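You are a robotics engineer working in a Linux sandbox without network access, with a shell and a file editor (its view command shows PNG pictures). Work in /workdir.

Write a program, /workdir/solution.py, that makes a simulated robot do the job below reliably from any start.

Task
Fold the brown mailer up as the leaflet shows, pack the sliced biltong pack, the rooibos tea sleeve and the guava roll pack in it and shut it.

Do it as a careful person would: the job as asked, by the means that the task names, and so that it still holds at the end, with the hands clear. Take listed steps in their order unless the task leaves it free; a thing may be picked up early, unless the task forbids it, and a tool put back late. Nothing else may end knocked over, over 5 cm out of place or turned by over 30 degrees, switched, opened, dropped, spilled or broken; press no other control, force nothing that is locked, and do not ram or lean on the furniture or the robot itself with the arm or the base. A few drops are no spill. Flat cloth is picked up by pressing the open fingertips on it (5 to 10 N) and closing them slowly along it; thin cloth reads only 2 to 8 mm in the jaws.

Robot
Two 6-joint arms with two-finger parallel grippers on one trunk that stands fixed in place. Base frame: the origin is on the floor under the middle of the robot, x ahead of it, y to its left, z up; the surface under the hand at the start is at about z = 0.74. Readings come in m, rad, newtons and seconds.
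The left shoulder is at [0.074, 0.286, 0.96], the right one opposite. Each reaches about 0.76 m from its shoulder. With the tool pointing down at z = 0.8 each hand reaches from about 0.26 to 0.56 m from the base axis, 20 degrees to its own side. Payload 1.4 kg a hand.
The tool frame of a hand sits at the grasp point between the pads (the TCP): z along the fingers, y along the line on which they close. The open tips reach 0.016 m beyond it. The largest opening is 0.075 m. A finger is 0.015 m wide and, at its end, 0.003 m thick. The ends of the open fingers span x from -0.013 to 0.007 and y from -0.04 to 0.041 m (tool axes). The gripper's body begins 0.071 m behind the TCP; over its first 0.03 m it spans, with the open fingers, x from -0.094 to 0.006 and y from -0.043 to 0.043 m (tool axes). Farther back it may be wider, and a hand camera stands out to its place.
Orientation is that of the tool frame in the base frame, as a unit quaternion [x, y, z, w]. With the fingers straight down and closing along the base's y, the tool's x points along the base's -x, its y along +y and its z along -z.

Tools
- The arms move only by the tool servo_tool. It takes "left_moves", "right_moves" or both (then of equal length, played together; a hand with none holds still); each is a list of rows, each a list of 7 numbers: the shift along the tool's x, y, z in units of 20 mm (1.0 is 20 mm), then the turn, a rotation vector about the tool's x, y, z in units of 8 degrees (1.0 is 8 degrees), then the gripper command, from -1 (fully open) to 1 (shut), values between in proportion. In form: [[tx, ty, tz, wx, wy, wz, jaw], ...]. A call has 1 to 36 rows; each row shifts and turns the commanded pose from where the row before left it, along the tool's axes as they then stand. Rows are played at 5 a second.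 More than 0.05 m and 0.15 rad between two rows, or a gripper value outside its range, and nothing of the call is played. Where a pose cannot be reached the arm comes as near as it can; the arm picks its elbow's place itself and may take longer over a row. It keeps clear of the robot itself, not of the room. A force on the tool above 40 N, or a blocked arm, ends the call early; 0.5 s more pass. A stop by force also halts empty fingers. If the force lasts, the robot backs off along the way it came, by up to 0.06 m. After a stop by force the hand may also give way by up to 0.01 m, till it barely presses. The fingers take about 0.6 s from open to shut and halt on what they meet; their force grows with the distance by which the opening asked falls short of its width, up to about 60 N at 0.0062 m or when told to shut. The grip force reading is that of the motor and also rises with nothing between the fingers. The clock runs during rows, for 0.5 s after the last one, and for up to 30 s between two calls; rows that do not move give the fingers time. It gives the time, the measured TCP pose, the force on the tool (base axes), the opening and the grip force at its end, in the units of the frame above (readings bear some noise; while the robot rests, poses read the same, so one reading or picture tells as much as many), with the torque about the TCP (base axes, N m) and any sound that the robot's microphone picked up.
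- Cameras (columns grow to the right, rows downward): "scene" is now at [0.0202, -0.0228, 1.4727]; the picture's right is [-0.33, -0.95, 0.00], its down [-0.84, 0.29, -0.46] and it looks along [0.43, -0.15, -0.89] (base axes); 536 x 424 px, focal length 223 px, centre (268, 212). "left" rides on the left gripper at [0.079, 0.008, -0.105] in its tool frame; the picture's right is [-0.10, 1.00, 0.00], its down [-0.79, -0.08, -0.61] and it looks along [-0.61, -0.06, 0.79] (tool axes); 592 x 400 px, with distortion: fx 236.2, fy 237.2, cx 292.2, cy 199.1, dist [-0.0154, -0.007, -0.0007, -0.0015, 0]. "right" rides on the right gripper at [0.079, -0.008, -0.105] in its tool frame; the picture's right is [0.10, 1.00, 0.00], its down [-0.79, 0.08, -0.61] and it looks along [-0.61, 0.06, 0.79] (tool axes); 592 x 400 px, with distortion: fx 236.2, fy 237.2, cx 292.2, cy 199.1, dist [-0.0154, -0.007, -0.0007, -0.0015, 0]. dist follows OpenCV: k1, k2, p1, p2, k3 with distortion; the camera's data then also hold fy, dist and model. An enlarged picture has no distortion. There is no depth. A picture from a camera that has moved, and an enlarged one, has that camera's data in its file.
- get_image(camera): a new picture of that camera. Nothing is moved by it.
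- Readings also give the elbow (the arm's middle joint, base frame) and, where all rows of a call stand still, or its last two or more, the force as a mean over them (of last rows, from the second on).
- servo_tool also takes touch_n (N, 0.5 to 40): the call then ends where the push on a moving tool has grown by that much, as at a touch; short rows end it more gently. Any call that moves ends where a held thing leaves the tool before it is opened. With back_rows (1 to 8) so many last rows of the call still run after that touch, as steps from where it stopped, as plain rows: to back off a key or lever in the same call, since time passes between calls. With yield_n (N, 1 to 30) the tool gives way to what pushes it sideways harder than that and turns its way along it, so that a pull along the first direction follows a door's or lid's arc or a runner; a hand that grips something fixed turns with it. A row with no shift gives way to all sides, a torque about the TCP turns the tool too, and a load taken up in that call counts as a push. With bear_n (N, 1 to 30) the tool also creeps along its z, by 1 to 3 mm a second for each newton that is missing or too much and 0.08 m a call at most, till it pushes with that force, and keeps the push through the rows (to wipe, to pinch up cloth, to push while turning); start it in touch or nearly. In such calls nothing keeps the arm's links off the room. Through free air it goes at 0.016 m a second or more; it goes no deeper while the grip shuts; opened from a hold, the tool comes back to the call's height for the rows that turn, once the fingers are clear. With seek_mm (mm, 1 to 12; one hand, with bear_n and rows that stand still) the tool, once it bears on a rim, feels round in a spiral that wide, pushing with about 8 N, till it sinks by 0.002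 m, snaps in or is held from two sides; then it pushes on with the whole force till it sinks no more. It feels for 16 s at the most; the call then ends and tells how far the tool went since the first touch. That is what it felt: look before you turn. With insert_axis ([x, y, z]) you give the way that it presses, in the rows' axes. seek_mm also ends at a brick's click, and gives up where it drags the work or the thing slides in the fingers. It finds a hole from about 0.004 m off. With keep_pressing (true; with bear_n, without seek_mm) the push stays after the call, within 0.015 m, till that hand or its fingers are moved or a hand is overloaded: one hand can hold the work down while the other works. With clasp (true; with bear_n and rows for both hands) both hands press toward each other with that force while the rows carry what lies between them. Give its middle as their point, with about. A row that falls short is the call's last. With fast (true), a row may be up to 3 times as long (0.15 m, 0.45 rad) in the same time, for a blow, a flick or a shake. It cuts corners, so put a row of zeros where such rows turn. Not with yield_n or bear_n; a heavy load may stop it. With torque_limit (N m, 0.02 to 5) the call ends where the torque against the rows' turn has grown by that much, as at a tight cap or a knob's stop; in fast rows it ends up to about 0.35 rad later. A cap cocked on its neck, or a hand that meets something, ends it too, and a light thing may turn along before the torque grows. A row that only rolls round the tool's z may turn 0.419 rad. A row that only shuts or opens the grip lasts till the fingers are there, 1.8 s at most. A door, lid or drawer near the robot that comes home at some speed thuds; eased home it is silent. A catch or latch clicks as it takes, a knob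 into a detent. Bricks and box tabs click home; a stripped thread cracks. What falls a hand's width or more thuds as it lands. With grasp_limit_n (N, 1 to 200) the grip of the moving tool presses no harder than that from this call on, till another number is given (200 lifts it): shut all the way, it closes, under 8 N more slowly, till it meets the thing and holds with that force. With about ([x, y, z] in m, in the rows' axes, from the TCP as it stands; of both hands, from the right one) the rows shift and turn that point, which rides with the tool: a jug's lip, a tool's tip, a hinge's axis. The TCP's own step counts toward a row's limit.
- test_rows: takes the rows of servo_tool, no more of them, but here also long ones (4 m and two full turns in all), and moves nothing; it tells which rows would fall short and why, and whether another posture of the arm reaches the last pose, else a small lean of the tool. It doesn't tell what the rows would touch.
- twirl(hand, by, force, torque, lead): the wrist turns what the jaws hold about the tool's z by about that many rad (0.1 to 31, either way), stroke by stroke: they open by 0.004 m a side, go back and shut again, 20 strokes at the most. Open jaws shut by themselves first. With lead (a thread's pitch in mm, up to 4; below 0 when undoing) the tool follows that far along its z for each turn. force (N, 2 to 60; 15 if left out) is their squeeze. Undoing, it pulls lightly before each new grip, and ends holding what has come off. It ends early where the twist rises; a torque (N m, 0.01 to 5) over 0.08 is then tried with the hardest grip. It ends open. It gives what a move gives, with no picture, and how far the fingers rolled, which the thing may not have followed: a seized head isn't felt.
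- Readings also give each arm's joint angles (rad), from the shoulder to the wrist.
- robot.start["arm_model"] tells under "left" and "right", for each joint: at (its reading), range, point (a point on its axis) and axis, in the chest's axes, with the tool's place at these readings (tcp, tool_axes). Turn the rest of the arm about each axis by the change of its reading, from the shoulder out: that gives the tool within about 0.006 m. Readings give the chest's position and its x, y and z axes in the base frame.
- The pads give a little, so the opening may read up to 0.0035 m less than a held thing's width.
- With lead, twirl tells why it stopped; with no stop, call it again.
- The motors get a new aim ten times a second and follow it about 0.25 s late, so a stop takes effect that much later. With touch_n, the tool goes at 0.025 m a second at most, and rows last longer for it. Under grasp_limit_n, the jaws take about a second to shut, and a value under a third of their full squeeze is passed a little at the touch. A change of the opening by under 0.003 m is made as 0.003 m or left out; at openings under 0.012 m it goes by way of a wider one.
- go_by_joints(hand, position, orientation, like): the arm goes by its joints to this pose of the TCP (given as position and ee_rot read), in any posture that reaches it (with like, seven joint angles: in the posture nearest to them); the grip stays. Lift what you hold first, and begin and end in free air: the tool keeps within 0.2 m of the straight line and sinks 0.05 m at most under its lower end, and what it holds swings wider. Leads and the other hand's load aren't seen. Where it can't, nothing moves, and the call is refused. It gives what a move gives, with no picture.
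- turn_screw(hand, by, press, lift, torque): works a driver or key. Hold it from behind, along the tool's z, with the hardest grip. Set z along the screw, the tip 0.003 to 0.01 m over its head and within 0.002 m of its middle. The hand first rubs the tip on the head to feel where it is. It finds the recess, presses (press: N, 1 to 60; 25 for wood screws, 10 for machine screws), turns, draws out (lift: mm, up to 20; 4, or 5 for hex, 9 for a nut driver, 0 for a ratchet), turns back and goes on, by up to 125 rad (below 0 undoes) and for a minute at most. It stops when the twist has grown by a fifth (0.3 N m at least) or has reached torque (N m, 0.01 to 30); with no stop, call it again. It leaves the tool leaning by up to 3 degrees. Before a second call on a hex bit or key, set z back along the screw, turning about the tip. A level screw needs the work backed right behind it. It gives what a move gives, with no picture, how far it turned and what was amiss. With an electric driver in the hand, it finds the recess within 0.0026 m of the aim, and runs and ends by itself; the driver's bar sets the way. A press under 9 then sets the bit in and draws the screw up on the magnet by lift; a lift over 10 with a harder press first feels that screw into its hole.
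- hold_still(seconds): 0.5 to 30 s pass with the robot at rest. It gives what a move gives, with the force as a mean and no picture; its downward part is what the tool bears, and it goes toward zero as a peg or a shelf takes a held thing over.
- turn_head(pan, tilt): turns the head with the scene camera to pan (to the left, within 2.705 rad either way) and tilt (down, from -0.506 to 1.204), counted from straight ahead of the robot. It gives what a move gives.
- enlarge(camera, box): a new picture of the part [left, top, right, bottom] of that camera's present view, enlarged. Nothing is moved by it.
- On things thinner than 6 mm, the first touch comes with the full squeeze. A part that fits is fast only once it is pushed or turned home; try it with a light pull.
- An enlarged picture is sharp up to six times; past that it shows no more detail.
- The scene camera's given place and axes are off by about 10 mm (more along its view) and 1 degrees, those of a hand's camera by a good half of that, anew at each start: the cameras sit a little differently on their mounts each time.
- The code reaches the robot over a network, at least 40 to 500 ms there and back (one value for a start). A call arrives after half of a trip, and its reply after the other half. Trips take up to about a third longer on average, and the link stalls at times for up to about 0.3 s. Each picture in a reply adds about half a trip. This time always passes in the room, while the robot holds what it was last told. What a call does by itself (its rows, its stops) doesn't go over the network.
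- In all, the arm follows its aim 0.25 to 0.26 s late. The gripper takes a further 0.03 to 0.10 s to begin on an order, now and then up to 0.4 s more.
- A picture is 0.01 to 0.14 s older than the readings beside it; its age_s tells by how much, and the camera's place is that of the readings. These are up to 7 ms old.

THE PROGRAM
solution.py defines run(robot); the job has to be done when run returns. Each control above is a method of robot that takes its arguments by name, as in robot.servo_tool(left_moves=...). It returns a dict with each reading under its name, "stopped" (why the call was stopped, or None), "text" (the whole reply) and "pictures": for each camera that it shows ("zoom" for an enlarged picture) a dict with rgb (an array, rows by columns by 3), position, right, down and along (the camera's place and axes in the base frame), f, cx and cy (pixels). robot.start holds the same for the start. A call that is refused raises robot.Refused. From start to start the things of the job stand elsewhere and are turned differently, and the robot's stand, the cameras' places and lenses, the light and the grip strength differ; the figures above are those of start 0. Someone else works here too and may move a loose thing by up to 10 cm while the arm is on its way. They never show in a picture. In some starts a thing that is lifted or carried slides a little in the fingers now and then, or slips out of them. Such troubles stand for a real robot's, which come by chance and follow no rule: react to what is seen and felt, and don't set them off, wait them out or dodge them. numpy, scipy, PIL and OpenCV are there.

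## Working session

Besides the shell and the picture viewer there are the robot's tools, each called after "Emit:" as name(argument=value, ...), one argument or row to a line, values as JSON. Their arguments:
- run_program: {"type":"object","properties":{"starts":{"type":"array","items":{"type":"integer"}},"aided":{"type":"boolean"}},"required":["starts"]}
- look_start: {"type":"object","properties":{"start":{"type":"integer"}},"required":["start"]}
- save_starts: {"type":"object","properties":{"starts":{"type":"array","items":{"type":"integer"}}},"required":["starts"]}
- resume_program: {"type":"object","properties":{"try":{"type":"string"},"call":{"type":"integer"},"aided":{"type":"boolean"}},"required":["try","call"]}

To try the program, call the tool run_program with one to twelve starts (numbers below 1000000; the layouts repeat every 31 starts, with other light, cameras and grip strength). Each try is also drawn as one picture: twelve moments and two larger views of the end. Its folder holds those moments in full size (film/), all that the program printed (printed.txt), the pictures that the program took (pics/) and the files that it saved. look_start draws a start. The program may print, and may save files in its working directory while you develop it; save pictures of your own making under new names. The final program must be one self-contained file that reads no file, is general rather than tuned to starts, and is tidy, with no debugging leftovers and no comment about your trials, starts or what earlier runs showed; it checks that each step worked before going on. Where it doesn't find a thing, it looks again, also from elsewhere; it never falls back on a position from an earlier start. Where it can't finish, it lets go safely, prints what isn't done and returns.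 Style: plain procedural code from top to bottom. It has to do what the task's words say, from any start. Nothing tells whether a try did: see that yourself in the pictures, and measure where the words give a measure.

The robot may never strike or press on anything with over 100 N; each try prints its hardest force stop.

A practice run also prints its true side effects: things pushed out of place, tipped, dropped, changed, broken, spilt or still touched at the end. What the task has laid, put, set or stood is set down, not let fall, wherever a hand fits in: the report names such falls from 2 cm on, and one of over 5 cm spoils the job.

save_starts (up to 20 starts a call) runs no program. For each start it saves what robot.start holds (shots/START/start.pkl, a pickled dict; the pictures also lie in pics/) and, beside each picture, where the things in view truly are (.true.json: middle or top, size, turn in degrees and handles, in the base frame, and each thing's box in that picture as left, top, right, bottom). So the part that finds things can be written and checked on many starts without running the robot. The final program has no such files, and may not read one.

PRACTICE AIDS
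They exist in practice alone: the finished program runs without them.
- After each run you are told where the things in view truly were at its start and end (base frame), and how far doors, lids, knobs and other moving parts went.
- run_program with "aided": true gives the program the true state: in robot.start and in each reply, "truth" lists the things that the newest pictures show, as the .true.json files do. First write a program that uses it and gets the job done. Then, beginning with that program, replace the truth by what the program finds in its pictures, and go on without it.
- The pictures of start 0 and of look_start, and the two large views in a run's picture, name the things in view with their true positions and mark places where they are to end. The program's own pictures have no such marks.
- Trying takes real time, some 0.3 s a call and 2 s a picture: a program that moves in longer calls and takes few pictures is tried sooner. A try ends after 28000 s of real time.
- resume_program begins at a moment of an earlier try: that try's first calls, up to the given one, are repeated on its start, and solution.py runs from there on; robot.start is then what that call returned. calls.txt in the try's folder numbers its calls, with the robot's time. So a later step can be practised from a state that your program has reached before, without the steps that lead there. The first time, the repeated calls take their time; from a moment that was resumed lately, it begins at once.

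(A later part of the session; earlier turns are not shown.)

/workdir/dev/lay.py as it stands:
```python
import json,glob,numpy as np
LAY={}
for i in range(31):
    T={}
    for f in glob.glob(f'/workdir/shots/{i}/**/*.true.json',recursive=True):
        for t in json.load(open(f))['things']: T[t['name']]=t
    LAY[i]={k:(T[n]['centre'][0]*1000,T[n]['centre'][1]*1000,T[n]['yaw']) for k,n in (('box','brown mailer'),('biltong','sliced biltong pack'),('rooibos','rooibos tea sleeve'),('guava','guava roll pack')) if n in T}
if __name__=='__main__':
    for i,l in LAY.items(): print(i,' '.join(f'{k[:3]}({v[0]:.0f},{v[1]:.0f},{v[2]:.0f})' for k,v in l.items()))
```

```bash
cd /workdir && cat src/e_fold.py
```

```text
# ---------------------------------------------------------------- poses at the box

def shaped(angles):
    """The panels' frames in the box's frame, with some creases at other angles than they now are."""
    return panel_frames({**the_box(), 'x': 0, 'y': 0, 'yaw': 0, **angles})


def at_box(point, lean=(0, 0), width=0.0, finger=0, push=(0, 0, 0), camera=270):
    """A waypoint in the box's frame.  With the usual camera bearing, finger is -1 on the right and 1 on the left."""
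    return aim(point, lean, camera, width, finger, push, box_frame(the_box()))


def outward(hand):
    return 90 - 90 * SIDE[hand]


def inward(hand):
    return 90 + 90 * SIDE[hand]


def reaching(y):
    """How far a hand leans forward to reach so far back on the blank."""
    return np.interp(the_box()['x'] + y, (405, 495, 560), (0, 14, 32))


def holding(hand, x, y, push):
    """Shut fingers pressing the card down."""
    return at_box((x, y, THICK), (-22 * SIDE[hand], np.interp(the_box()['x'] + y, (440, 500, 560), (2, 8, 22))), push=push)


def settle(hand, waypoint):
    """Go to a waypoint and, if the hand comes to rest off it, aim beyond it; gives what was aimed at."""
    aimed = waypoint
    move({hand: [aimed]}, 100)
    for _ in range(2):
        miss = change_of(hand_pose(hand), waypoint[0])
        if not 3 < np.linalg.norm(miss[:3]) < 15:
            break
        D('   settle', miss)
        aimed = (nudged(aimed[0], 0.7 * miss),) + aimed[1:]
        move({hand: [aimed]}, 100)
    return aimed


def holds_card(hand, layers=1):
    return abs(read_width(hand) - layers * THICK + 0.3) < 1.4


def pinch(hand, ready):
    move({hand: [eased(settle(hand, ready), width=0)]}, 100, grasp_limit_n=200); T('pinched', [hand])
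    return holds_card(hand)


def grip(hand, pose_now, depth=55):
    """Come along the fingers to the pose that pose_now gives and shut them hard on the card."""
    def attempt():
        ready = pose_now()
        go_to({hand: eased(ready, depth)}, 100)
        move({hand: [eased(ready, depth)]}, 100)
        if pinch(hand, ready):
            return True
        let_go(hand, depth=depth)
        look(hand)
    insist(attempt, f'the {hand} hand could not grip the mailer')


def still_holding(hand):
    if not holds_card(hand):
        raise GiveUp(f'the mailer has slipped from the {hand} hand')


def let_go(hand, width=36, depth=55):
    move({hand: [eased(here(hand), width=width)] * 2 + [eased(here(hand), depth, width=width)]}, 100)


# ---------------------------------------------------------------- starting the creases

def pad_on_edge(hand, crease, panel, point, angle, gap, push):
    """The pad of the open hand's outer finger at the end of a panel; the push is along the panel, off it and down."""
    s = SIDE[hand]
    frame = shaped({crease: angle})[panel]
    tip = apply(frame, (s * (point[0] + gap), point[1], -THICK / 2))
    force = -s * push[0] * frame[:3, 0] + push[1] * frame[:3, 2] - vec(0, 0, push[2])
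    return at_box(tip, (-9 * s, reaching(point[1])), 45, -s, force)


def lift_edge(hand, crease, panel, point, resists, press, top):
    """Raise a flat panel by the friction of a pad pressed against its end; tells whether the pad kept its hold."""
    s, other = SIDE[hand], OTHER[hand]

    def pad(angle, gap, *push):
        return pad_on_edge(hand, crease, panel, point, angle, gap, push or (0, 0, 0))
    held = holding(other, -45 * s, point[1], (s * press / 2, 0, -12))
    go_to({other: held, hand: pad(0, 8)}, 90)
    move({other: [eased(held, up=8), eased(held, up=2), held],
          hand: [eased(pad(0, 9), up=12), eased(pad(0, 9), up=5), pad(0, 9, 0, 0, 6)]}, 100)
    T('down', [hand])
    felt_top(hand, 0, -s); felt_top(other, THICK)
    move({hand: [pad(0, -3, press, 0, 7.5), pad(0, -3, press + 1, 0, 5), pad(0, -3, press, 0, 0)]}, 20)
    T('pressed', [hand])
    move({hand: [pad(angle, -3, press, resists * min(1, angle / 10), 0) for angle in np.linspace(0, top, 7)[1:]]}, 35)
    T('lifted', [hand])
    held_on = s * miss_at_box(hand)[0] > -8
    move({hand: [pad(top, 0), pad(0.8 * top, 18)]}, 80)
    return held_on


def miss_at_box(hand):
    """How far a hand is from where it was sent, in the box's axes."""
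    return (hand_pose(hand) - here(hand)[0])[:3, 3] @ box_frame(the_box())[:3, :3]


def felt_top(hand, height, finger=0):
    """Update the belief from a fingertip that rests on something of known height."""
    def tip(mean):
        return apply(true_pose(hand, read_joints(hand), mean), (0, finger * read_width(hand) / 2, 16))[2]
    mean, spread = job['mean'], job['spread']
    slopes = np.array([(tip(mean + 0.01 * e) - tip(mean)) * 100 for e in np.eye(len(mean))])
    D('   felt', hand, round(tip(mean) - height, 1), 'sd', round(np.sqrt(slopes @ spread @ slopes), 1))
    spread = spread + np.diag(np.isin(np.arange(len(mean)), PART[hand].start + 8) * 2.0 ** 2)
    gain = spread @ slopes / (slopes @ spread @ slopes + 1)
    job['mean'] = mean + gain * (height - tip(mean))
    job['spread'] = spread - np.outer(gain, slopes @ spread)


def behind_edge(hand, panel, point, angles, gap=0.0, force=0.0):
    """Shut fingertips under the end of a raised panel or, once that is steep, against its outer face."""
    s = SIDE[hand]
    frame = shaped(angles)[panel]
    slope = 90 + np.degrees(np.arctan2(-frame[0, 0], s * frame[2, 0]))
    steep = max(slope, 55)
    tip = (apply(frame, (s * point[0], point[1], -THICK / 2))
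           - np.interp(slope, (15, 90), (9, 15)) * vec(s * cos(steep), 0, sin(steep))
           + (3 + gap) * vec(s * sin(steep), 0, -cos(steep)))
    tip[2] = max(tip[2], 2.5)
    lean = np.interp(slope, (20, 90, 170), (32, 20, 10))
    forward_lean = max(reaching(point[1]), np.interp(slope, (20, 60), (0, 22)) if the_box()['back'] > 45 else 0)
    return at_box(tip, (-s * lean, forward_lean), push=force * (frame[:3, 2] - vec(s * max(0, cos(slope)), 0, 0)))


def crease_back_ear(hand):
    """Lay a back ear over onto its wall, so that it stands up when let go; tells whether it does."""
    ear = hand + ' back ear'

    def behind(angle, gap=0.0, force=0.0):
        return behind_edge(hand, ear, (157, 90), {ear: angle}, gap, force)
    if the_box()[ear] > 30:
        go_to({hand: eased(behind(the_box()[ear], 12), 15)}, 80)
    elif lift_edge(hand, ear, ear, (157, 90), 1.5, 4.6, 60):
        T('let go')
        expect({ear: 17}, 7)
        look(hand)
    else:
        look(hand)
        return False
    start = the_box()[ear]
    ready = behind(start, 12)
    move({hand: [eased(ready, 15), eased(ready, 5)]}, 100)
    move({hand: [ready] + [behind(angle, 0, min(2, (angle - start) / 10)) for angle in np.linspace(start, 178, 10)]
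          + [behind(178, 0, 3)]}, 70)
    move({hand: [behind(angle) for angle in (165, 135, 105)] + [eased(behind(85, 10), up=25)]}, 150); T(ear)
    expect({ear: 90}, 8)
    look(hand, instead=[{ear: 15}, {ear: 50}])
    return the_box()[ear] > 72


def start_side(hand):
    """Bend a side's end up a little, so that a finger gets under it later; tells whether that has worked."""
    lifted = lift_edge(hand, hand + ' top', hand + ' inner', (253.6, 0), 1.9, 5.5, 60); T('side')
    if lifted:
        expect({hand + ' top': 12}, 5)
        expect({hand + ' inner': 3}, 2)
    look(hand)
    return lifted


# ---------------------------------------------------------------- the front wall

def on_back_ear(hand, angle, slant, width=0.0, moment=0.0, down=0.0):
    """A firm grip on a back ear with the wall at some angle; the fingers lean by that angle less the slant."""
    lean = angle - slant
    spot = apply(shaped({'back': angle})['back'], (SIDE[hand] * 100, 61.5 + 38, 29))
    frame, width, push = at_box(spot + 12 * vec(0, sin(lean), -cos(lean)), (0, lean), width, push=(0, 0, -down))
    push[3:] = box_frame(the_box())[:3, 0] * (moment + down * (spot[1] - 61.5) / 1000)
    return frame, width, push


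def turn_back_wall(hand, slant, end, down=(0, 0)):
    start = the_box()['back']
    move({hand: [on_back_ear(hand, start + (end - start) * part, slant, 0, min(0.3, part), np.interp(part, (0, 1), down))
                 for part in np.linspace(0, 1, 6)[1:]]}, 60); T('turned', HANDS); SH(-70)
    still_holding(hand)
    expect({'back': end}, 2)


def behind_front(angle, gap=0.0, force=0.0):
    """The right hand's shut fingertips under the front wall's edge or, once that is steep, against its outer face."""
    frame = shaped({'front': angle})['front']
    steep = max(angle, 58)
    tip = (apply(frame, (25, -133, -THICK / 2)) - np.interp(angle, (15, 90), (11, 15)) * vec(0, -cos(steep), sin(steep))
           + (3 + gap) * vec(0, -sin(steep), -cos(steep)))
    return at_box(tip, (-22, np.interp(angle, (30, 90, 170), (30, 10, 0))), camera=outward('right'),
                  push=force * (frame[:3, 2] + vec(0, max(0, cos(angle)), 0)))


def tip_blank():
    """Bend the back wall a little, so that the lid's weight lifts the blank's front edge, and move the blank back."""
    held = at_box((0, 25, THICK), (-20, 25), push=(0, 0, -14))
    go_to({'right': held}, 100)
    move({'right': [eased(held, up=15), eased(held, up=2), held]}, 100)
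    slant = the_box()['back'] - 8
    grip('left', lambda: on_back_ear('left', the_box()['back'], slant, 36))
    turn_back_wall('left', slant, 46)
    move({'left': [on_back_ear('left', 20, slant)] * 2, 'right': [held, eased(held, 60)]}, 80); T('back', HANDS)
    expect({'x': 455, 'y': 30, 'yaw': -90, 'back': 20}, 3)
    move({'left': [on_back_ear('left', 20, slant)]}, 80); T('carried', ['left']); SH(-20)
    still_holding('left')
    let_go('left'); T('rest'); SH(-20)


def start_front_wall():
    """With one hand under the front edge, press the floor down with the other; tells whether the wall has risen."""
    def under(y, force=0.0):
        return at_box((25, y, 11), (-22, np.interp(y, (-140, -116), (22, 32))), camera=outward('right'), push=(0, force, 0))
    tip_blank()
    held = holding('left', -25, -15, (0, -2, -14))
    go_to({'right': under(-140), 'left': held}, 90)
    move({'right': [eased(under(-140), up=15), under(-140), under(-116)]}, 100); T('under', ['right']); SH(-20)
    move({'left': [eased(holding('left', -25, -10, (0, 0, 0)), up=32), eased(held, up=2), held],
          'right': [under(-116), under(-116, 2), under(-116, 3)]}, 60); T('held', HANDS); SH(-20)
    move({'right': [behind_front(angle, 0, 4) for angle in np.linspace(35, 85, 5)]
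          + [behind_front(60), behind_front(35, 5)]}, 70); T('stage 1', HANDS); SH(-20)
    expect({'front': 34, 'back': 13}, 5)
    may_have_slid(8, 2)
    look(instead=[{'front': 0}])
    if the_box()['front'] < 20:
        stand_back()
    return the_box()['front'] >= 20


def crease_front_wall():
    """Press the front wall down over the floor and keep it there a while; tells whether it stands up when let go."""
    start = the_box()['front'] + 6
    held = holding('left', -25, 42, (0, -2, -14))
    move({'left': [eased(here('left'), up=10), eased(held, up=10), held]}, 100)
    if start > 50:
        move({'right': [eased(behind_front(start, 12), up=25), behind_front(start, 12)]}, 100)
    move({'right': [behind_front(angle, 0, min(4.3, (angle - start) / 10)) for angle in np.linspace(start, 150, 9)]
          + [behind_front(152, 0, 8), at_box((25, -13, 31), (-22, 0), push=(0, 4, -20), camera=outward('right'))]}, 60); T('stage 2', HANDS); SH(-20)
    for _ in range(2):
        call('hold_still', seconds=30)
    move({'right': [behind_front(angle) for angle in (150, 130, 105)] + [eased(behind_front(80, 10), up=25)]}, 120); T('front'); SH(-20)
    expect({'front': 96}, 7)
    expect({hand + ' front ear': -45 for hand in HANDS}, 10)
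    look('right', instead=[{'front': angle, 'left front ear': 0, 'right front ear': 0} for angle in (35, 60)])
    return the_box()['front'] > 78


def on_front_wall(hand, angle, width=0.0, down=0.0):
    """A firm grip on the front wall."""
    s = SIDE[hand]
    return at_box((s * 45, -61.5 - 34 * cos(angle), 34 * sin(angle)), (-32 * s, 90 - angle), width,
                  push=(0, 0, -down), camera=outward(hand))


def round_front_ear(hand, angle, gap=0.0, force=0.0):
    """The open hand's far finger on the outer face of a front ear."""
    s, ear = SIDE[hand], hand + ' front ear'
    frame = shaped({ear: angle})[ear]
    tip = apply(frame, (s * 142, -85, -THICK / 2 - gap - np.interp(angle, (0, 90, 170), (8, 4, 0))))
    return at_box(tip, (-32 * s, 0), 70, s, force * frame[:3, 2], inward(hand))


def take_front_wall(hand):
    grip(hand, lambda: on_front_wall(hand, the_box()['front'], 36), 60)
    move({hand: [on_front_wall(hand, 91, down=12)]}, 60)
    expect({'front': 90}, 2)


def crease_front_ear(hand):
    """While the other hand holds the front wall, swing its ear round; tells whether the two were pinched together."""
    s, ear = SIDE[hand], hand + ' front ear'
    start = the_box()[ear]
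    ready = round_front_ear(hand, start, 18)
    go_to({hand: ready}, 100)
    move({hand: [eased(ready, up=70), ready]}, 100)
    move({hand: [round_front_ear(hand, angle, 0, 1.7) for angle in np.linspace(start, 165, 10)]}, 70); T('swept', HANDS); SH(-90, 50)
    move({hand: [at_box((s * 59, y, 25), (-32 * s, 0), width, camera=inward(hand))
                 for y, width in ((-66, 36), (-58, 14), (-58, 0), (-58, 0), (-58, 0))]}, 70, grasp_limit_n=200); T('nipped', HANDS); SH(-90, 50)
    folded = holds_card(hand, 2)
    move({hand: [round_front_ear(hand, angle, 4) for angle in (165, 145, 125, 100, 75)]
          + [eased(round_front_ear(hand, 70, 8), up=70)]}, 120); T(ear)
    expect(*(({ear: 94}, 6) if folded else ({ear: -45}, 20)))
    look(hand)
    return folded


def fold_front_ears():
    """Crease both front ears, then draw the box toward the robot; the left hand is left holding the front wall."""
    take_front_wall('right')
    move({'left': [eased(here('left'), 90)]}, 150)
    insist(lambda: crease_front_ear('left'), 'the left front ear could not be folded')
    take_front_wall('left')
    let_go('right', depth=70)
    look()
    insist(lambda: crease_front_ear('right'), 'the right front ear could not be folded')
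    expect({'x': 350, 'y': 0, 'yaw': -90}, 3)
    move({'right': [own_side('right', 380, 230, 130)]}, 250, by_joints=True)
    move({'left': [on_front_wall('left', 91), on_front_wall('left', 91), on_front_wall('left', 91, down=8)]}, 100); T('carried')
    still_holding('left')
    look('right')


# ---------------------------------------------------------------- the back wall and the sides

def raise_back_wall():
    """Turn the back wall upright hand over hand by its ears; the left hand is left holding it and the box."""
    start = the_box()['back']
    grip('right', lambda: on_back_ear('right', the_box()['back'], start, 36))
    turn_back_wall('right', start, 49, (0, 6))
    let_go('left', depth=70); T('left off')
    look('left')
    grip('left', lambda: on_back_ear('left', the_box()['back'], 53, 36))
    let_go('right')
    turn_back_wall('left', 53, 90, (6, 3))
    expect({'x': 395, 'y': 0, 'yaw': -90}, 3)
    move({'right': [own_side('right', 330, 230, 130)]}, 250, by_joints=True)
    move({'left': [on_back_ear('left', 90, 53, 0, 0.2)] * 2 + [on_back_ear('left', 90, 53, 0, 0.3, 12)]}, 80); T('carried')
    still_holding('left')
    expect({'lid': -5}, 4)
    look('right')


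def side_angles(hand, outer, top, inner):
    return {hand + ' outer': outer, hand + ' top': top, hand + ' inner': inner}


def on_side(hand, outer, bend, width=0.0, force=0.0, gap=0.0):
    """The leading finger on the outer face of a side's inner wall, with the side raised and its end bent over."""
    s = SIDE[hand]
    frame = shaped(side_angles(hand, outer, bend * 0.65, bend * 0.35))[hand + ' inner']
    tip = apply(frame, (s * 222, -4, -THICK / 2 - gap - np.interp(outer + bend, (70, 100, 180), (7, 4, 0))))
    lean = np.interp(outer + bend, (70, 130, 180, 240), (28, 18, 10, 0))
    return at_box(tip, (-s * lean, 22), width, s, force * frame[:3, 2])


def astride(hand, height, width, down=0):
    """One finger on either face of a rolled side; low down, the palm bears on the side's top."""
    return at_box((SIDE[hand] * 99.7, 2, height), (0, 29), width, push=(0, 0, -down))


def raise_side(hand):
    """Get behind a side, wherever it has come to rest, and bring its outer wall nearly upright."""
    outer, top, inner = (the_box()[key] for key in side_angles(hand, 0, 0, 0))

    def behind(angle, gap=0.0, force=0.0):
        return behind_edge(hand, hand + ' inner', (253.6 - 3 * force, 0),
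                           side_angles(hand, angle, top + 14 * force, inner + 8 * force), gap, force)
    if outer < 25:
        bend = 42
        way = [behind(outer, 12), behind(outer), behind(outer + 1, 0, 0.6)]
        way += [behind(angle, 0, 1.2) for angle in (6, 14, 22) if angle > outer + 2]
    else:
        bend = top + inner
        way = [on_side(hand, outer, bend, np.interp(outer, (22, 78), (0, 74)), gap=12)]
    go_to({hand: eased(way[0], 15)}, 100 if outer < 25 else 150)
    move({hand: [eased(way[0], 15), eased(way[0], 5)]}, 100)
    way += [on_side(hand, angle, bend, width, 1.3) for angle, width in ((36, 16), (50, 36), (64, 56), (78, 74)) if angle > outer]
    move({hand: way + [on_side(hand, 90, bend, 74, 2)]}, 70); T('raised', [hand])
    return bend


def seat_side(hand):
    """Squeeze a rolled side together and work its tabs into the floor; tells whether they have clicked home."""
    move({hand: [astride(hand, 13, 0)] * 7}, 60, grasp_limit_n=50); T('squeezed', [hand])
    for _ in range(5 if holds_card(hand, 3.1) else 0):
        move({hand: [astride(hand, 13, 14)] * 4}, 60)
        move({hand: [astride(hand, 13, 0)] * 7}, 60, grasp_limit_n=14)
        move({hand: [astride(hand, 6, 0, 8), astride(hand, 6, 0, 20), astride(hand, 6, 0, 20)]}, 30); T('slid', [hand])
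        if job['clicks'] > 1:
            break
    return job['clicks'] > 0


def roll(hand):
    """Roll a side over its ears and lock it; tells whether that has worked, and then the hand goes on holding it."""
    job['clicks'] = 0
    start = raise_side(hand)
    way = [on_side(hand, 90, bend, width, 3.2) for bend, width in
           ((52, 74), (70, 74), (90, 74), (110, 73), (130, 62), (145, 46), (158, 36)) if bend > start]
    down = move({hand: way + [at_box((SIDE[hand] * 93, 2, 13), (0, 29), 38)]}, 70, again=False); T('rolled', HANDS)
    if down and miss_at_box(hand)[2] < 12 and seat_side(hand):
        move({hand: [astride(hand, 8, 0, 8)]}, 60)
        expect(side_angles(hand, 90, 85, 95), 1)
        return True
    move({hand: [eased(here(hand), width=60)] * 2 + [eased(astride(hand, 150, 74))]
          + [at_box((SIDE[hand] * 240, -20, 150), width=74)]}, 80); T('backed off')
    expect(side_angles(hand, 50, 48, 48), 8)
    look(hand, instead=[side_angles(hand, *angles) for angles in ((0, 12, 3), (12, 25, 12), (30, 30, 15), (45, 25, 15))])
    return False


def fold_sides():
    """Roll and lock both sides, and press their tops level."""
    insist(lambda: roll('right'), 'the right side could not be locked')
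    let_go('left'); T('left off', HANDS)
    expect({'lid': -3}, 4)
    look('left')
    insist(lambda: roll('left'), 'the left side could not be locked')
    move({hand: [astride(hand, 12, 0), astride(hand, 12, 24), astride(hand, 12, 24)] for hand in HANDS}, 60)

    def on_top(hand, height, width=0, down=0):
        return at_box((SIDE[hand] * 97.5, -12, height), (0, 20), width, push=(0, 0, -down))
    move({hand: [on_top(hand, 95, 24), on_top(hand, 92), on_top(hand, 92), on_top(hand, 78), on_top(hand, 76, 0, 17)]
          for hand in HANDS}, 80, grasp_limit_n=200); T('tops', HANDS)
    move({hand: [on_top(hand, 78), on_top(hand, 110), at_box((SIDE[hand] * 270, -40, 130))] for hand in HANDS}, 100); T('free', HANDS)
    expect({name: 90 for name in CREASES if name not in ('lid', 'flap', 'left wing', 'right wing')}, 0.5)
    look(*HANDS, instead=[side_angles(hand, 50, 48, 48) for hand in HANDS])
    if min(the_box()[hand + ' outer'] for hand in HANDS) < 80:
        raise GiveUp('a side has sprung open')
```

```bash
cd /workdir && cat src/f_pack.py src/g_lid.py dev/harness.py
```

```text
# ---------------------------------------------------------------- packing

def holds(hand, name):
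    return abs(read_width(hand) - PACKS[name][1] + 1) < 5


def take_pack(name):
    """Grip a pack by its long sides and lift it; gives the hand, or None if it has not got it."""
    put_aside([name], 170)
    hand = look_down(name, grasp_at)
    ready = grasp_at(hand, job['spots'][name])
    move({hand: [eased(ready, up=30), ready]}, 60)
    move({hand: [eased(ready, width=0)] * 8}, 60, grasp_limit_n=15); T('gripped', [hand]); PK()
    if holds(hand, name) and move({hand: [eased(ready, up=30, width=0)]}, 60, again=False) and holds(hand, name):
        return hand
    move({hand: [eased(here(hand), width=75)] * 2 + [eased(ready, 55)]}, 60)
    return None


def in_box(hand, x, z, width=0.0, down=0.0):
    """A hand with a pack over the box, x out from its middle; it leans to the front to keep the wrist off the lid."""
    frame = box_frame(the_box()) @ pose((SIDE[hand] * x, 9, 0), turn(10, 0, 0))
    return on_pack(frame, outward(hand), z, width, down)


def lay_in(hand, name, height):
    """Carry the held pack over the side of the box and set it down at that height; tells whether it got there."""
    def carried(way, speed, **options):
        return move({hand: way}, speed, again=False, **options) and holds(hand, name)
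    if not carried([in_box(hand, 290, 38)], 150, by_joints=True):
        return False
    look()
    if not carried([in_box(hand, x, z) for x, z in ((210, 38), (200, 102), (0, 102), (0, height + 18))], 80):
        return False
    T('over', [hand]); PK()
    move({hand: [in_box(hand, 0, height + 7, down=4)] * 2 + [in_box(hand, 0, height + 6)]}, 40); T('down', [hand]); PK()
    loose = PACKS[name][1] + 8
    move({hand: [in_box(hand, 0, height + 6, loose)] * 4 + [in_box(hand, 0, 105, loose)]}, 80); T('out', [hand]); PK()
    return True


def pack():
    height = THICK
    for name in PACKS:
        for _ in range(4):
            hand = take_pack(name)
            if hand and lay_in(hand, name, height):
                break
        else:
            raise GiveUp(f'the {name} could not be packed')
        keep(photo(hand), 'in')
        del job['spots'][name]
        height += PACKS[name][2]
        move({hand: [in_box(hand, 290, 120, 75)]}, 150)


# ---------------------------------------------------------------- the lid

def on_flap(hand, lid, flap, width=0.0, down=0.0):
    """A firm grip on the end of the tuck flap, the hand lying in the flap's plane; down pushes along the lid."""
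    s = SIDE[hand]
    frames = shaped({'lid': lid, 'flap': flap})
    axes = frames['flap'][:3, :3] @ turn(-90, 0, 0) @ turn(0, 53 * s, 0) @ turn(0, 0, outward(hand) + 180) @ FLIP
    tool = pose(apply(frames['flap'], (s * 36, 296, 0)), axes) @ pose((0, 0, -16))
    box = box_frame(the_box())
    return box @ tool, float(width), np.r_[-down * box[:3, :3] @ frames['lid'][:3, 1], 0, 0, 0]


def twisting(waypoint, moment, shear=(0, 0, 0)):
    """A waypoint that also pushes with a moment about the box's X and a force in the box's axes."""
    axes = box_frame(the_box())[:3, :3]
    return waypoint[0], waypoint[1], waypoint[2] + np.r_[axes @ vec(*shear), axes[:, 0] * moment]


def round_wing(hand, angle, gap=0.0, force=0.0):
    """Shut fingertips on the outer face of a lid's wing."""
    s, wing = SIDE[hand], hand + ' wing'
    frame = shaped({wing: angle})[wing]
    tip = apply(frame, (s * 140, 207, -THICK / 2 - gap - np.interp(angle, (0, 90, 170), (8, 7, 3))))
    return at_box(tip, (-32 * s, np.interp(angle, (0, 90), (5, 26))), push=force * frame[:3, 2], camera=outward(hand))


def beside_lid(hand):
    return at_box((SIDE[hand] * 190, -50, 220), (-40 * SIDE[hand], 10), 40, camera=outward(hand))


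def take_flap(hand):
    box = the_box()
    ready = on_flap(hand, box['lid'], box['flap'], 40)
    move({hand: [beside_lid(hand), eased(ready, 55)]}, 250, by_joints=True)
    pinch(hand, ready)
    move({hand: [on_flap(hand, 0, 0, down=8)]}, 60)
    expect({'lid': 0, 'flap': 0}, 2)


def crease_wing(hand):
    """While the other hand holds the lid, swing a wing round onto it, so that it stands square when let go."""
    wing = hand + ' wing'
    start = the_box()[wing]
    ready = round_wing(hand, start, 16)
    move({hand: [eased(beside_lid(hand), width=0), eased(ready, 70)]}, 250, by_joints=True)
    move({hand: [eased(ready, 70), ready]}, 100); SH(-60, 30, (0, 40, 170), 520)
    move({hand: [round_wing(hand, angle, 0, 2.8) for angle in np.linspace(start, 175, 11)] + [round_wing(hand, 180, 0, 4)]}, 70); T('swept', HANDS); SH(-90, 30, (0, 40, 170), 520)
    if WHOLD: call('hold_still', seconds=WHOLD)
    move({hand: [round_wing(hand, angle, 4) for angle in (145, 125, 100, 75)] + [eased(round_wing(hand, 70, 8), 70)]}, 120)
    expect({wing: 94}, 8); T(wing)


def stand_square(hand):
    """Bring the lid forward and upright again, so that a box that has tipped back stands on its floor."""
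    move({hand: [on_flap(hand, 10, 0, down=4), on_flap(hand, 0, 0, down=6)]}, 60); T('square', [hand])


def fold_wings():
    take_flap('right'); T('flap held', HANDS)
    crease_wing('left')
    stand_square('right')
    take_flap('left'); T('flap held', HANDS); SH(-90, 30, (0, 40, 170), 520)
    let_go('right', 40, 60)
    crease_wing('right')
    stand_square('left')


def bend_flap():
    """With the flap in the left hand, bend it forward, then bring the lid half way down."""
    def held(lid, flap, down, moment, shear):
        return twisting(on_flap('left', lid, flap, 0, down), moment, shear * vec(0, cos(lid), sin(lid)))
    weight = at_box((100, -42, 76), (-35, 0), push=(0, 0, -12), camera=outward('right'))
    move({'right': [eased(weight, 90)]}, 250, by_joints=True)
    move({'right': [eased(weight, up=20), eased(weight, up=3), weight]}, 80); T('weight', HANDS)
    move({'left': [held(-10, 15, 6, 0.15, 2.5), held(-20, 45, 6, 0.15, 3.5), held(-25, 75, 6, 0.15, 3.8), held(-27, 106, 6, 0.15, 3.8)]}, 60)
    T('bent', ['left']); SH(-170, 15, (0, 0, 150), 520)
    move({'left': [held(-14, 80, 6, 0.1, 1.5), held(0, 56, 6, 0, -0.5)]}, 100)
    move({'right': [eased(weight, up=15), eased(weight, 90)]}, 100)
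    move({'left': [held(15, 48, 6, 0, -2), held(28, 40, 6, 0, -2.4), held(42, 30, 5, -0.1, -4)]}, 60)
    T('forward', ['left']); SH(-170, 15, (0, 0, 150), 520)
    move({'left': [held(20, 52, 3, 0, 0), on_flap('left', 20, 52, 40), on_flap('left', 20, 52, 40)]}, 80)
    move({'left': [eased(here('left'), 50)]}, 100); T('off', ['left'])
    expect({'lid': 15, 'flap': 53}, 5); look('left')


def on_lid(lid, force=0.0):
    """The right hand's shut fingertips on the lid's outer face."""
    frame = shaped({'lid': lid})['lid']
    return at_box(apply(frame, (0, 134.4 + 92, -THICK / 2)), (-20, 10), push=force * frame[:3, 2], camera=outward('right'))


def over_corner(lid, flap, lever, push=(0, 0, 0)):
    """The right hand astride the crease between lid and flap, one fingertip on the flap and one on the lid."""
    frames = shaped({'lid': lid, 'flap': flap})
    reach = min(62, np.sqrt(72 ** 2 - (lever * sin(flap)) ** 2) - lever * cos(flap))
    front = apply(frames['flap'], (-35, 253.7 + lever, -THICK / 2))
    span = apply(frames['lid'], (-35, 253.7 - reach, -THICK / 2)) - front
    lean = max(np.interp(lid, (15, 40), (12, -5)), np.degrees(np.arctan2(span[2], span[1])))
    return twisting(aim((0, 0, 0), (-32, 0), outward('right'), np.linalg.norm(span), 1,
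                        frame=box_frame(the_box()) @ pose(front, turn(lean, 0, 0))), 0, push)


def behind_box(gap=0.0, force=0.0):
    """The left hand's shut fingertips as a stop behind the box."""
    return at_box((-38, 61.5 + THICK / 2 + 4 + gap, 45), (52, -16), push=(0, -force, 0), camera=outward('left'))


def rear_finger(waypoint, width, shift=(0, 0, 0), push=(0, 0, 0)):
    """The hand opened about its finger on the lid, and shifted in the box's axes."""
    frame = pose(box_frame(the_box())[:3, :3] @ vec(*shift)) @ waypoint[0] @ pose((0, (width - waypoint[1]) / 2, 0))
    return twisting((frame, float(width), NO_PUSH), 0, push)


def tuck_flap():
    """Bend the flap in behind the front wall while the lid comes most of the way down; tells whether it went in."""
    lid, flap = the_box()['lid'], the_box()['flap']
    half = max(lid + 3, 36)
    ready = over_corner(lid, flap, LEV)
    move({'left': [beside_lid('left'), at_box((-170, 85, 80), (48, -5), camera=outward('left'))],
          'right': [beside_lid('right'), eased(ready, up=30)]}, 250, by_joints=True); T('over', HANDS)
    move({'right': [eased(ready, up=8), over_corner((lid + half) / 2, (flap + 76) / 2, LEV, (0, 0.5, -1.5)),
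                    over_corner(half, 76, LEV, (0, 1.5, -1.5))]}, 50); T('half', HANDS); SH(-170, 15, (0, 0, 150), 520)
    move({'left': [eased(behind_box(12), 30), behind_box()]}, 100); T('stop', HANDS)
    move({'right': [over_corner(42, 96, LEV, (0, 3, -2)), over_corner(46, 114, 45, (0, 3.5, -3))],
          'left': [behind_box(0, 1), behind_box(0, 1.5)]}, 30); T('pushed', HANDS); SH(-170, 15, (0, 0, 150), 520)
    move({'right': [over_corner(56, 114, 45, (0, 3.5, -4))]}, 30); T('edge', HANDS)
    low = over_corner(70, 110, 33, (0, 2, -6.5))
    move({'right': [over_corner(66, 112, 40, (0, 3, -6)), low]}, 30); T('in', HANDS); SH(-170, 15, (0, 0, 150), 520)
    move({'right': [rear_finger(low, 75, push=(0, -1, -5))] * 2, 'left': [behind_box()]}, 30); T('opened', HANDS); SH(-170, 15, (0, 0, 150), 520)
    move({'right': [rear_finger(low, 75, (0, -8, -10), (0, -2, -6))]}, 30); T('down', HANDS); SH(-170, 15, (0, 0, 150), 520)
    move({'right': [rear_finger(low, 75, (0, -8, -5)), rear_finger(low, 75, (0, -12, 60))], 'left': [behind_box(15), eased(behind_box(20), 60)]}, 60); T('off', HANDS); SH(-170, 15, (0, 0, 150), 520)


def press_lid():
    ready = eased(on_lid(the_box()['lid']), up=25)
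    move({'right': [ready, ready, on_lid(the_box()['lid']), on_lid(90, 4), on_lid(90, 12)]}, 60); T('shut', HANDS)
    move({'right': [on_lid(90), eased(on_lid(90), up=60)]}, 60); T('free', HANDS)
WHOLD = 3
LEV = 46


# ======== development harness
import builtins, pickle, os, sys
np.set_printoptions(precision=1, suppress=True, linewidth=220)
_log = open('log.txt', 'w')
def print(*a, **k): builtins.print(*a, file=_log, flush=True, **k)
D = print
_call, _observe, _move, _make_view = call, observe, move, make_view
TRACK = []
TN = {'front wall': 'front', 'back wall': 'back', 'lid': 'lid', 'tuck flap': 'flap'}
for _h in HANDS: TN.update({f'{_h} {a}': f'{_h} {b}' for a, b in (('outer wall', 'outer'), ('wall top', 'top'), ('inner wall', 'inner'), ('front ear',) * 2, ('back ear',) * 2, ('lid wing', 'wing'))})
def true_box(things=None):
    T = {t['name']: t for t in (things or job.get('truth', []))}; box = job.setdefault('tbox', {k: 0. for k in BOX_KEYS}); m = T.get('brown mailer')
    for n, k in TN.items():
        if 'brown mailer ' + n in T: box[k] = T['brown mailer ' + n]['now']
    if m:
        box.update(x=m['centre'][0] * 1000, y=m['centre'][1] * 1000, yaw=m['yaw']); job['ttilt'] = (m['tilt'], round(m['centre'][2] * 1000 - 741))
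        A = [(0, 0)]; B = [m['centre'][:2]]
        for n, k in TN.items():
            t = T.get('brown mailer ' + n)
            if t and 'pivot' in t and PANELS[k][0] == 'floor': A.append(PANELS[k][1]); B.append(t['pivot'][:2])
        if len(A) > 3:
            A = np.array(A) @ [1, 1j]; B = np.array(B) @ [1000, 1000j]; e = ((B - B.mean()) * (A - A.mean()).conj()).sum(); box['yaw'] = np.degrees(np.angle(e))
    return dict(box)
def call(name, **k):
    r = _call(name, **k); job['n'] = job.get('n', 0) + 1
    if 'truth' in r: job['truth'] = r['truth']; true_box()
    if name == 'servo_tool':
        extra = [l for l in r['text'].split('\n') if l and not l.startswith(('left_', 'right_', 'clock', 'chest', 'head', 'stops so', 'stopped in')) and 'joints allow' not in l]
        if r['stopped'] or extra: print(f'  ![{job["n"]}]', r['stopped'], extra)
    return r
def move(ways, *a, **k):
    for h, w in ways.items():
        m = min(joints_for(h, p[0])[1] for p in w)
        if m < 1.5: print(f'  IK [{job.get("n",0)+1}]', h, round(m, 1), min((joints_for(h, p[0]) for p in w), key=lambda t: t[1])[0])
    ok = _move(ways, *a, **k)
    for h in ways: TRACK.append((job['n'], h, job[h]['q'], job[h]['aim'], job[h]['drag'], job[h]['sent'], job[h]['push'], read_joints(h), job['reply'][h + '_contact_force'], job['reply'][h + '_moment']))
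    return ok
def overlay(view, camera, box, scale=1):
    im = cv2.resize(view['rgb'], None, fx=scale, fy=scale, interpolation=cv2.INTER_CUBIC)
    for u, v in view['edges'][0]: cv2.circle(im, (int((u + .5) * scale), int((v + .5) * scale)), 0, (0, 255, 0), -1)
    for u, v in silhouette(view, camera, box)[2]: cv2.circle(im, (int((u + .5) * scale), int((v + .5) * scale)), 0 if scale < 1.5 else 1, (255, 0, 0), -1)
    return im
def observe(view, *a, **k):
    pickle.dump({'view': {n: view[n] for n in ('source', 'rgb', 'lens', 'given', 'q') if n in view}, 'mean': job['mean'], 'spread': job['spread'], 'tbox': dict(job.get('tbox', {}))}, open(f'obs{job["n"]:03d}.pkl', 'wb'))
    ok = _observe(view, *a, **k); c, b, hits, ch, sd = view['fit']
    print(f'  obs[{job["n"]}] {view["source"][0]} {"ok" if ok else "BAD"} {hits}/{len(view["edges"][0])} cam{ch[:6]} box{ch[6:9]}', ' '.join(f'{short(n)}={b[n]:.0f}' for n, s in zip(CREASES, sd[9:]) if s > 1.5))
    cv2.imwrite(f'obs{job["n"]:03d}.jpg', overlay(view, c, b)[..., ::-1])
    return ok
def short(n): return n if ' ' not in n else n[0].upper() + ''.join(w[0] for w in n.split()[1:])
def T(tag='', hands=()):
    b = true_box(); o = f'[{job.get("n")}] {tag} ({b["x"]:.0f},{b["y"]:.0f},{b["yaw"]:.1f})' + (f' tilt{job["ttilt"]}' if job.get('ttilt', (0, 0))[0] else '') + ' ' + ' '.join(f'{short(n)}={b[n]:.0f}' for n in CREASES if abs(b[n]) >= 1.5)
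    F = np.linalg.inv(box_frame(b if b['x'] else the_box()))
    for h in hands:
        o += f' | {h[0]} tip{apply(F @ hand_pose(h), (0, 0, 16))} e{F[:3, :3] @ (hand_pose(h) - true_pose(h, job[h]["q"]))[:3, 3]} F{F[:3, :3] @ vec(*job["reply"][h + "_contact_force"])} w{read_width(h):.1f}'
    print(o); return b
def use_truth(place=True, creases=True):
    b = true_box()
    if place: expect({k: b[k] for k in ('x', 'y')}, 0.4); expect({'yaw': b['yaw']}, 0.2)
    if creases: expect({k: b[k] for k in CREASES}, 0.2)
def checkpoint(tag=''):
    pickle.dump({k: v for k, v in job.items() if k not in ('robot', 'reply')}, open(f'state{job["n"]:03d}.pkl', 'wb')); print(f'== checkpoint {job["n"]} {tag} t={job["reply"]["clock"]:.0f}')
def begin(robot):
    job.clear(); job.update(robot=robot, reply=robot.start, n=0, astray=set(), clicks=0)
    if 'STATE' in globals():
        import base64; job.update(pickle.loads(base64.b64decode(STATE)))
        if 'left_position' not in robot.start: job['reply'] = robot.hold_still(seconds=0.5); job['n'] += 1
        return True
    job['truth'] = robot.start.get('truth', []); first_belief()
    for h in HANDS: take_over(h)
    return False
def zoom(point=None, half=70):
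    b = the_box(); c = job['scene']; p = vec(b['x'], b['y'], 40) if point is None else apply(box_frame(b), point)
    (u, v), _ = project(c, c['given'], p); hh = half * 424 / 536; u = np.clip(u, half, 536 - half); v = np.clip(v, hh, 424 - hh)
    return call('enlarge', camera='scene', box=[int(u - half), int(v - hh), int(u + half), int(v + hh)])['pictures']['zoom']
def SH(*a, **k): pass
def stepwise():
    """play every multi-waypoint move one waypoint at a time, with a report"""
    global move
    whole = move
    def move(ways, *a, **k):
        n = max(map(len, ways.values())); ok = True
        if n < 4 or k.get('grasp_limit_n'): return whole(ways, *a, **k)
        for i in range(n):
            ok = whole({h: [w[min(i, len(w) - 1)]] for h, w in ways.items()}, *a, **k); T(f'.{i}', list(ways))
            if not ok: break
        return ok
def keep(view, tag):
    pickle.dump({'view': {n: view[n] for n in ('source', 'rgb', 'lens', 'given', 'q') if n in view}, 'mean': job['mean'], 'truth': job.get('truth')}, open(f'{tag}{job["n"]:03d}.pkl', 'wb')); return view
def ERR(tag=''):
    b, t = the_box(), true_box(); print(f'  ERR {tag}', vec(*[wrap(b[k] - t[k]) for k in ('x', 'y', 'yaw')]), ' '.join(f'{short(n)}:{b[n]:.0f}/{t[n]:.0f}' for n in CREASES if abs(b[n] - t[n]) > 4))
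def PK():
    F = np.linalg.inv(box_frame(true_box()))
    print('     ', ' '.join(f"{t['name'][:3]}{apply(F, room_point(t['centre']))} {wrap(t['yaw'] - true_box()['yaw'], 180):.0f}/{t.get('tilt', 0):.0f}" for t in job.get('truth', []) if t['name'] in PACKS))

_ERR = ERR
def ERR(tag=''):
    _ERR(tag); b, t = the_box(), true_box()
    if job.get('truth') and globals().get('STRICT', 1) and any(abs(b[n] - t[n]) > 25 for n in CREASES): raise GiveUp('dev: belief is off')
```

```bash
cd /workdir && cat dev/L.py dev/lg.sh dev/log.sh; python dev/lay.py; cat dev/pk5.py | head -50; cat dev/k1.py
```

```text
import sys
exec(open('/workdir/dev/env2.py').read()); exec(open('/workdir/dev/sim.py').read())
for _f in sys.argv[1].split(','): exec(open(f'/workdir/dev/{_f}.py').read())
exec(sys.argv[2])
if 's' in globals() and hasattr(s,'save'): s.save()
#!/bin/bash
# lg.sh RUN [from-checkpoint-tag] [lines]: compact log
/workdir/dev/log.sh $1 | /workdir/dev/f.sh | { if [ -n "$2" ]; then sed -n "/$2/,\$p"; else cat; fi; } | sed -E 's/cam\[[^]]*\] //; s/np.float64//g' | cut -c1-${W:-190} | head -${3:-70}
#!/bin/sh
d=$(ls -d /workdir/runs/${1}* | tail -1); cat $(find $d -name log.txt | head -1)
0 box(308,-52,-102) bil(455,271,92) roo(233,-474,-103) gua(523,-303,61)
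1 box(389,39,-75) bil(335,503,-155) roo(583,-203,-106) gua(344,-294,34)
2 box(361,14,-107) bil(558,387,-91) roo(556,-289,-100) gua(405,-294,154)
3 box(371,-25,-34) bil(289,293,-149) roo(462,-441,-165) gua(266,-334,-141)
4 box(382,-36,142) bil(544,344,31) roo(449,-388,174) gua(405,-491,40)
5 box(481,88,155) bil(420,362,151) roo(412,-312,-142) gua(251,-397,-51)
6 box(514,-60,46) bil(399,354,126) roo(636,-269,-148) gua(453,-332,68)
7 box(253,-46,-85) bil(499,287,8) roo(469,-277,167) gua(306,-370,-74)
8 box(335,-72,-85) bil(660,237,-78) roo(500,-406,-114) gua(523,-275,170)
9 box(289,-123,-102) bil(356,348,42) roo(552,-387,-5) gua(410,-477,-50)
10 box(449,6,-41) bil(479,329,-158) roo(545,-336,-143) gua(372,-393,12)
11 box(275,-123,-67) bil(461,260,-170) roo(515,-447,170) gua(243,-427,123)
12 box(461,-57,61) bil(308,228,31) roo(495,-388,152) gua(286,-487,118)
13 box(302,-104,-75) bil(481,413,-61) roo(462,-472,-4) gua(229,-426,118)
14 box(440,78,-64) bil(314,469,-47) roo(301,-386,-14) gua(317,-187,-126)
15 box(361,-124,-104) bil(619,269,-106) roo(360,-538,67) gua(575,-371,61)
16 box(444,93,41) bil(295,449,49) roo(365,-279,158) gua(215,-270,-47)
17 box(352,-110,-111) bil(400,258,118) roo(479,-383,142) gua(493,-521,70)
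18 box(426,-124,-76) bil(460,325,-40) roo(602,-276,15) gua(338,-476,-16)
19 box(346,-83,-56) bil(411,283,41) roo(401,-418,30) gua(254,-420,-123)
20 box(338,-5,-90) bil(489,254,97) roo(555,-252,84) gua(264,-362,-164)
21 box(354,-49,-76) bil(349,402,150) roo(243,-285,-177) gua(477,-331,67)
22 box(429,38,156) bil(252,271,-27) roo(470,-454,80) gua(253,-362,-176)
23 box(380,-112,-90) bil(539,203,106) roo(356,-645,47) gua(221,-440,-77)
24 box(424,77,-144) bil(221,192,-93) roo(503,-441,102) gua(281,-569,79)
25 box(367,-148,-88) bil(485,152,163) roo(481,-424,35) gua(306,-581,-137)
26 box(364,18,-109) bil(476,338,4) roo(521,-291,32) gua(232,-412,-163)
27 box(556,16,86) bil(523,322,41) roo(414,-418,138) gua(322,-225,112)
28 box(298,25,-99) bil(547,372,175) roo(553,-378,57) gua(405,-347,118)
29 box(405,-14,-89) bil(619,365,-82) roo(627,-298,152) gua(371,-407,-63)
30 box(342,-125,-32) bil(425,257,-53) roo(429,-388,87) gua(223,-427,-34)
exec(open('/workdir/dev/pk.py').read())
exec(open('/workdir/dev/lay.py').read().split("if __name__")[0])
first_belief(); ims=[]
def draw(v,names):
    im=v['rgb'].copy(); bl=np.dstack([v['blue']*255]*3).astype(np.uint8)
    for n in names:
        sc,sp=find_pack(v,n)
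        if sp is not None:
            print(n,round(sc,2),sp,side_scores(v,n,sp[None],9)[0]*10)
            L,W,H=PACKS[n]; px=project(v,camera_pose(v,job['mean']),apply(spot_frame(sp),[(a*L/2,b*W/2,H) for a,b in ((1,1),(1,-1),(-1,-1),(-1,1))]))[0]
            for i_ in (im,bl): cv2.polylines(i_,[px.round().astype(np.int32)],True,(0,255,0),1)
    ims.append(np.vstack([cv2.resize(x,(400,316),interpolation=cv2.INTER_AREA) for x in (im,bl)]))
st=pickle.load(open('/workdir/shots/4/start.pkl','rb')); job['reply']=st; draw(make_view('scene',st['pictures']['scene']),list(PACKS)[:1])
for s,j in ((12,6),(16,6)):
    f=sorted(glob.glob(f'/workdir/runs/065_start{s}/pk*.pkl'))[j]; D=pickle.load(open(f,'rb')); job['mean']=D['mean']; draw(load_view(D),list(PACKS)[1:])
Image.fromarray(np.hstack(ims)).save('pics/m.png')
def tuck_state(x=400,lid=15,flap=50,dl=0,df=0,dx=0,dy=0,dyaw=0,**k):
    s=local(x=x,y=0,tray=1,packs={n:(x,0,90) for n in PACKS_SIM},sets={'left wing':(100,90),'right wing':(100,90),'lid':lid,'flap':flap},**k)
    b=the_box(); expect({'lid':b['lid']+dl,'flap':b['flap']+df,'x':b['x']+dx,'y':b['y']+dy,'yaw':b['yaw']+dyaw},1)
    for h in HANDS:
        s.put(h,beside_lid(h)[0]); q=inverse(h,s.cmd[h])[0]; job[h].update(sent=s.cmd[h].copy(),q=q,aim=q)
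    s.play(None,0.3); return s
```

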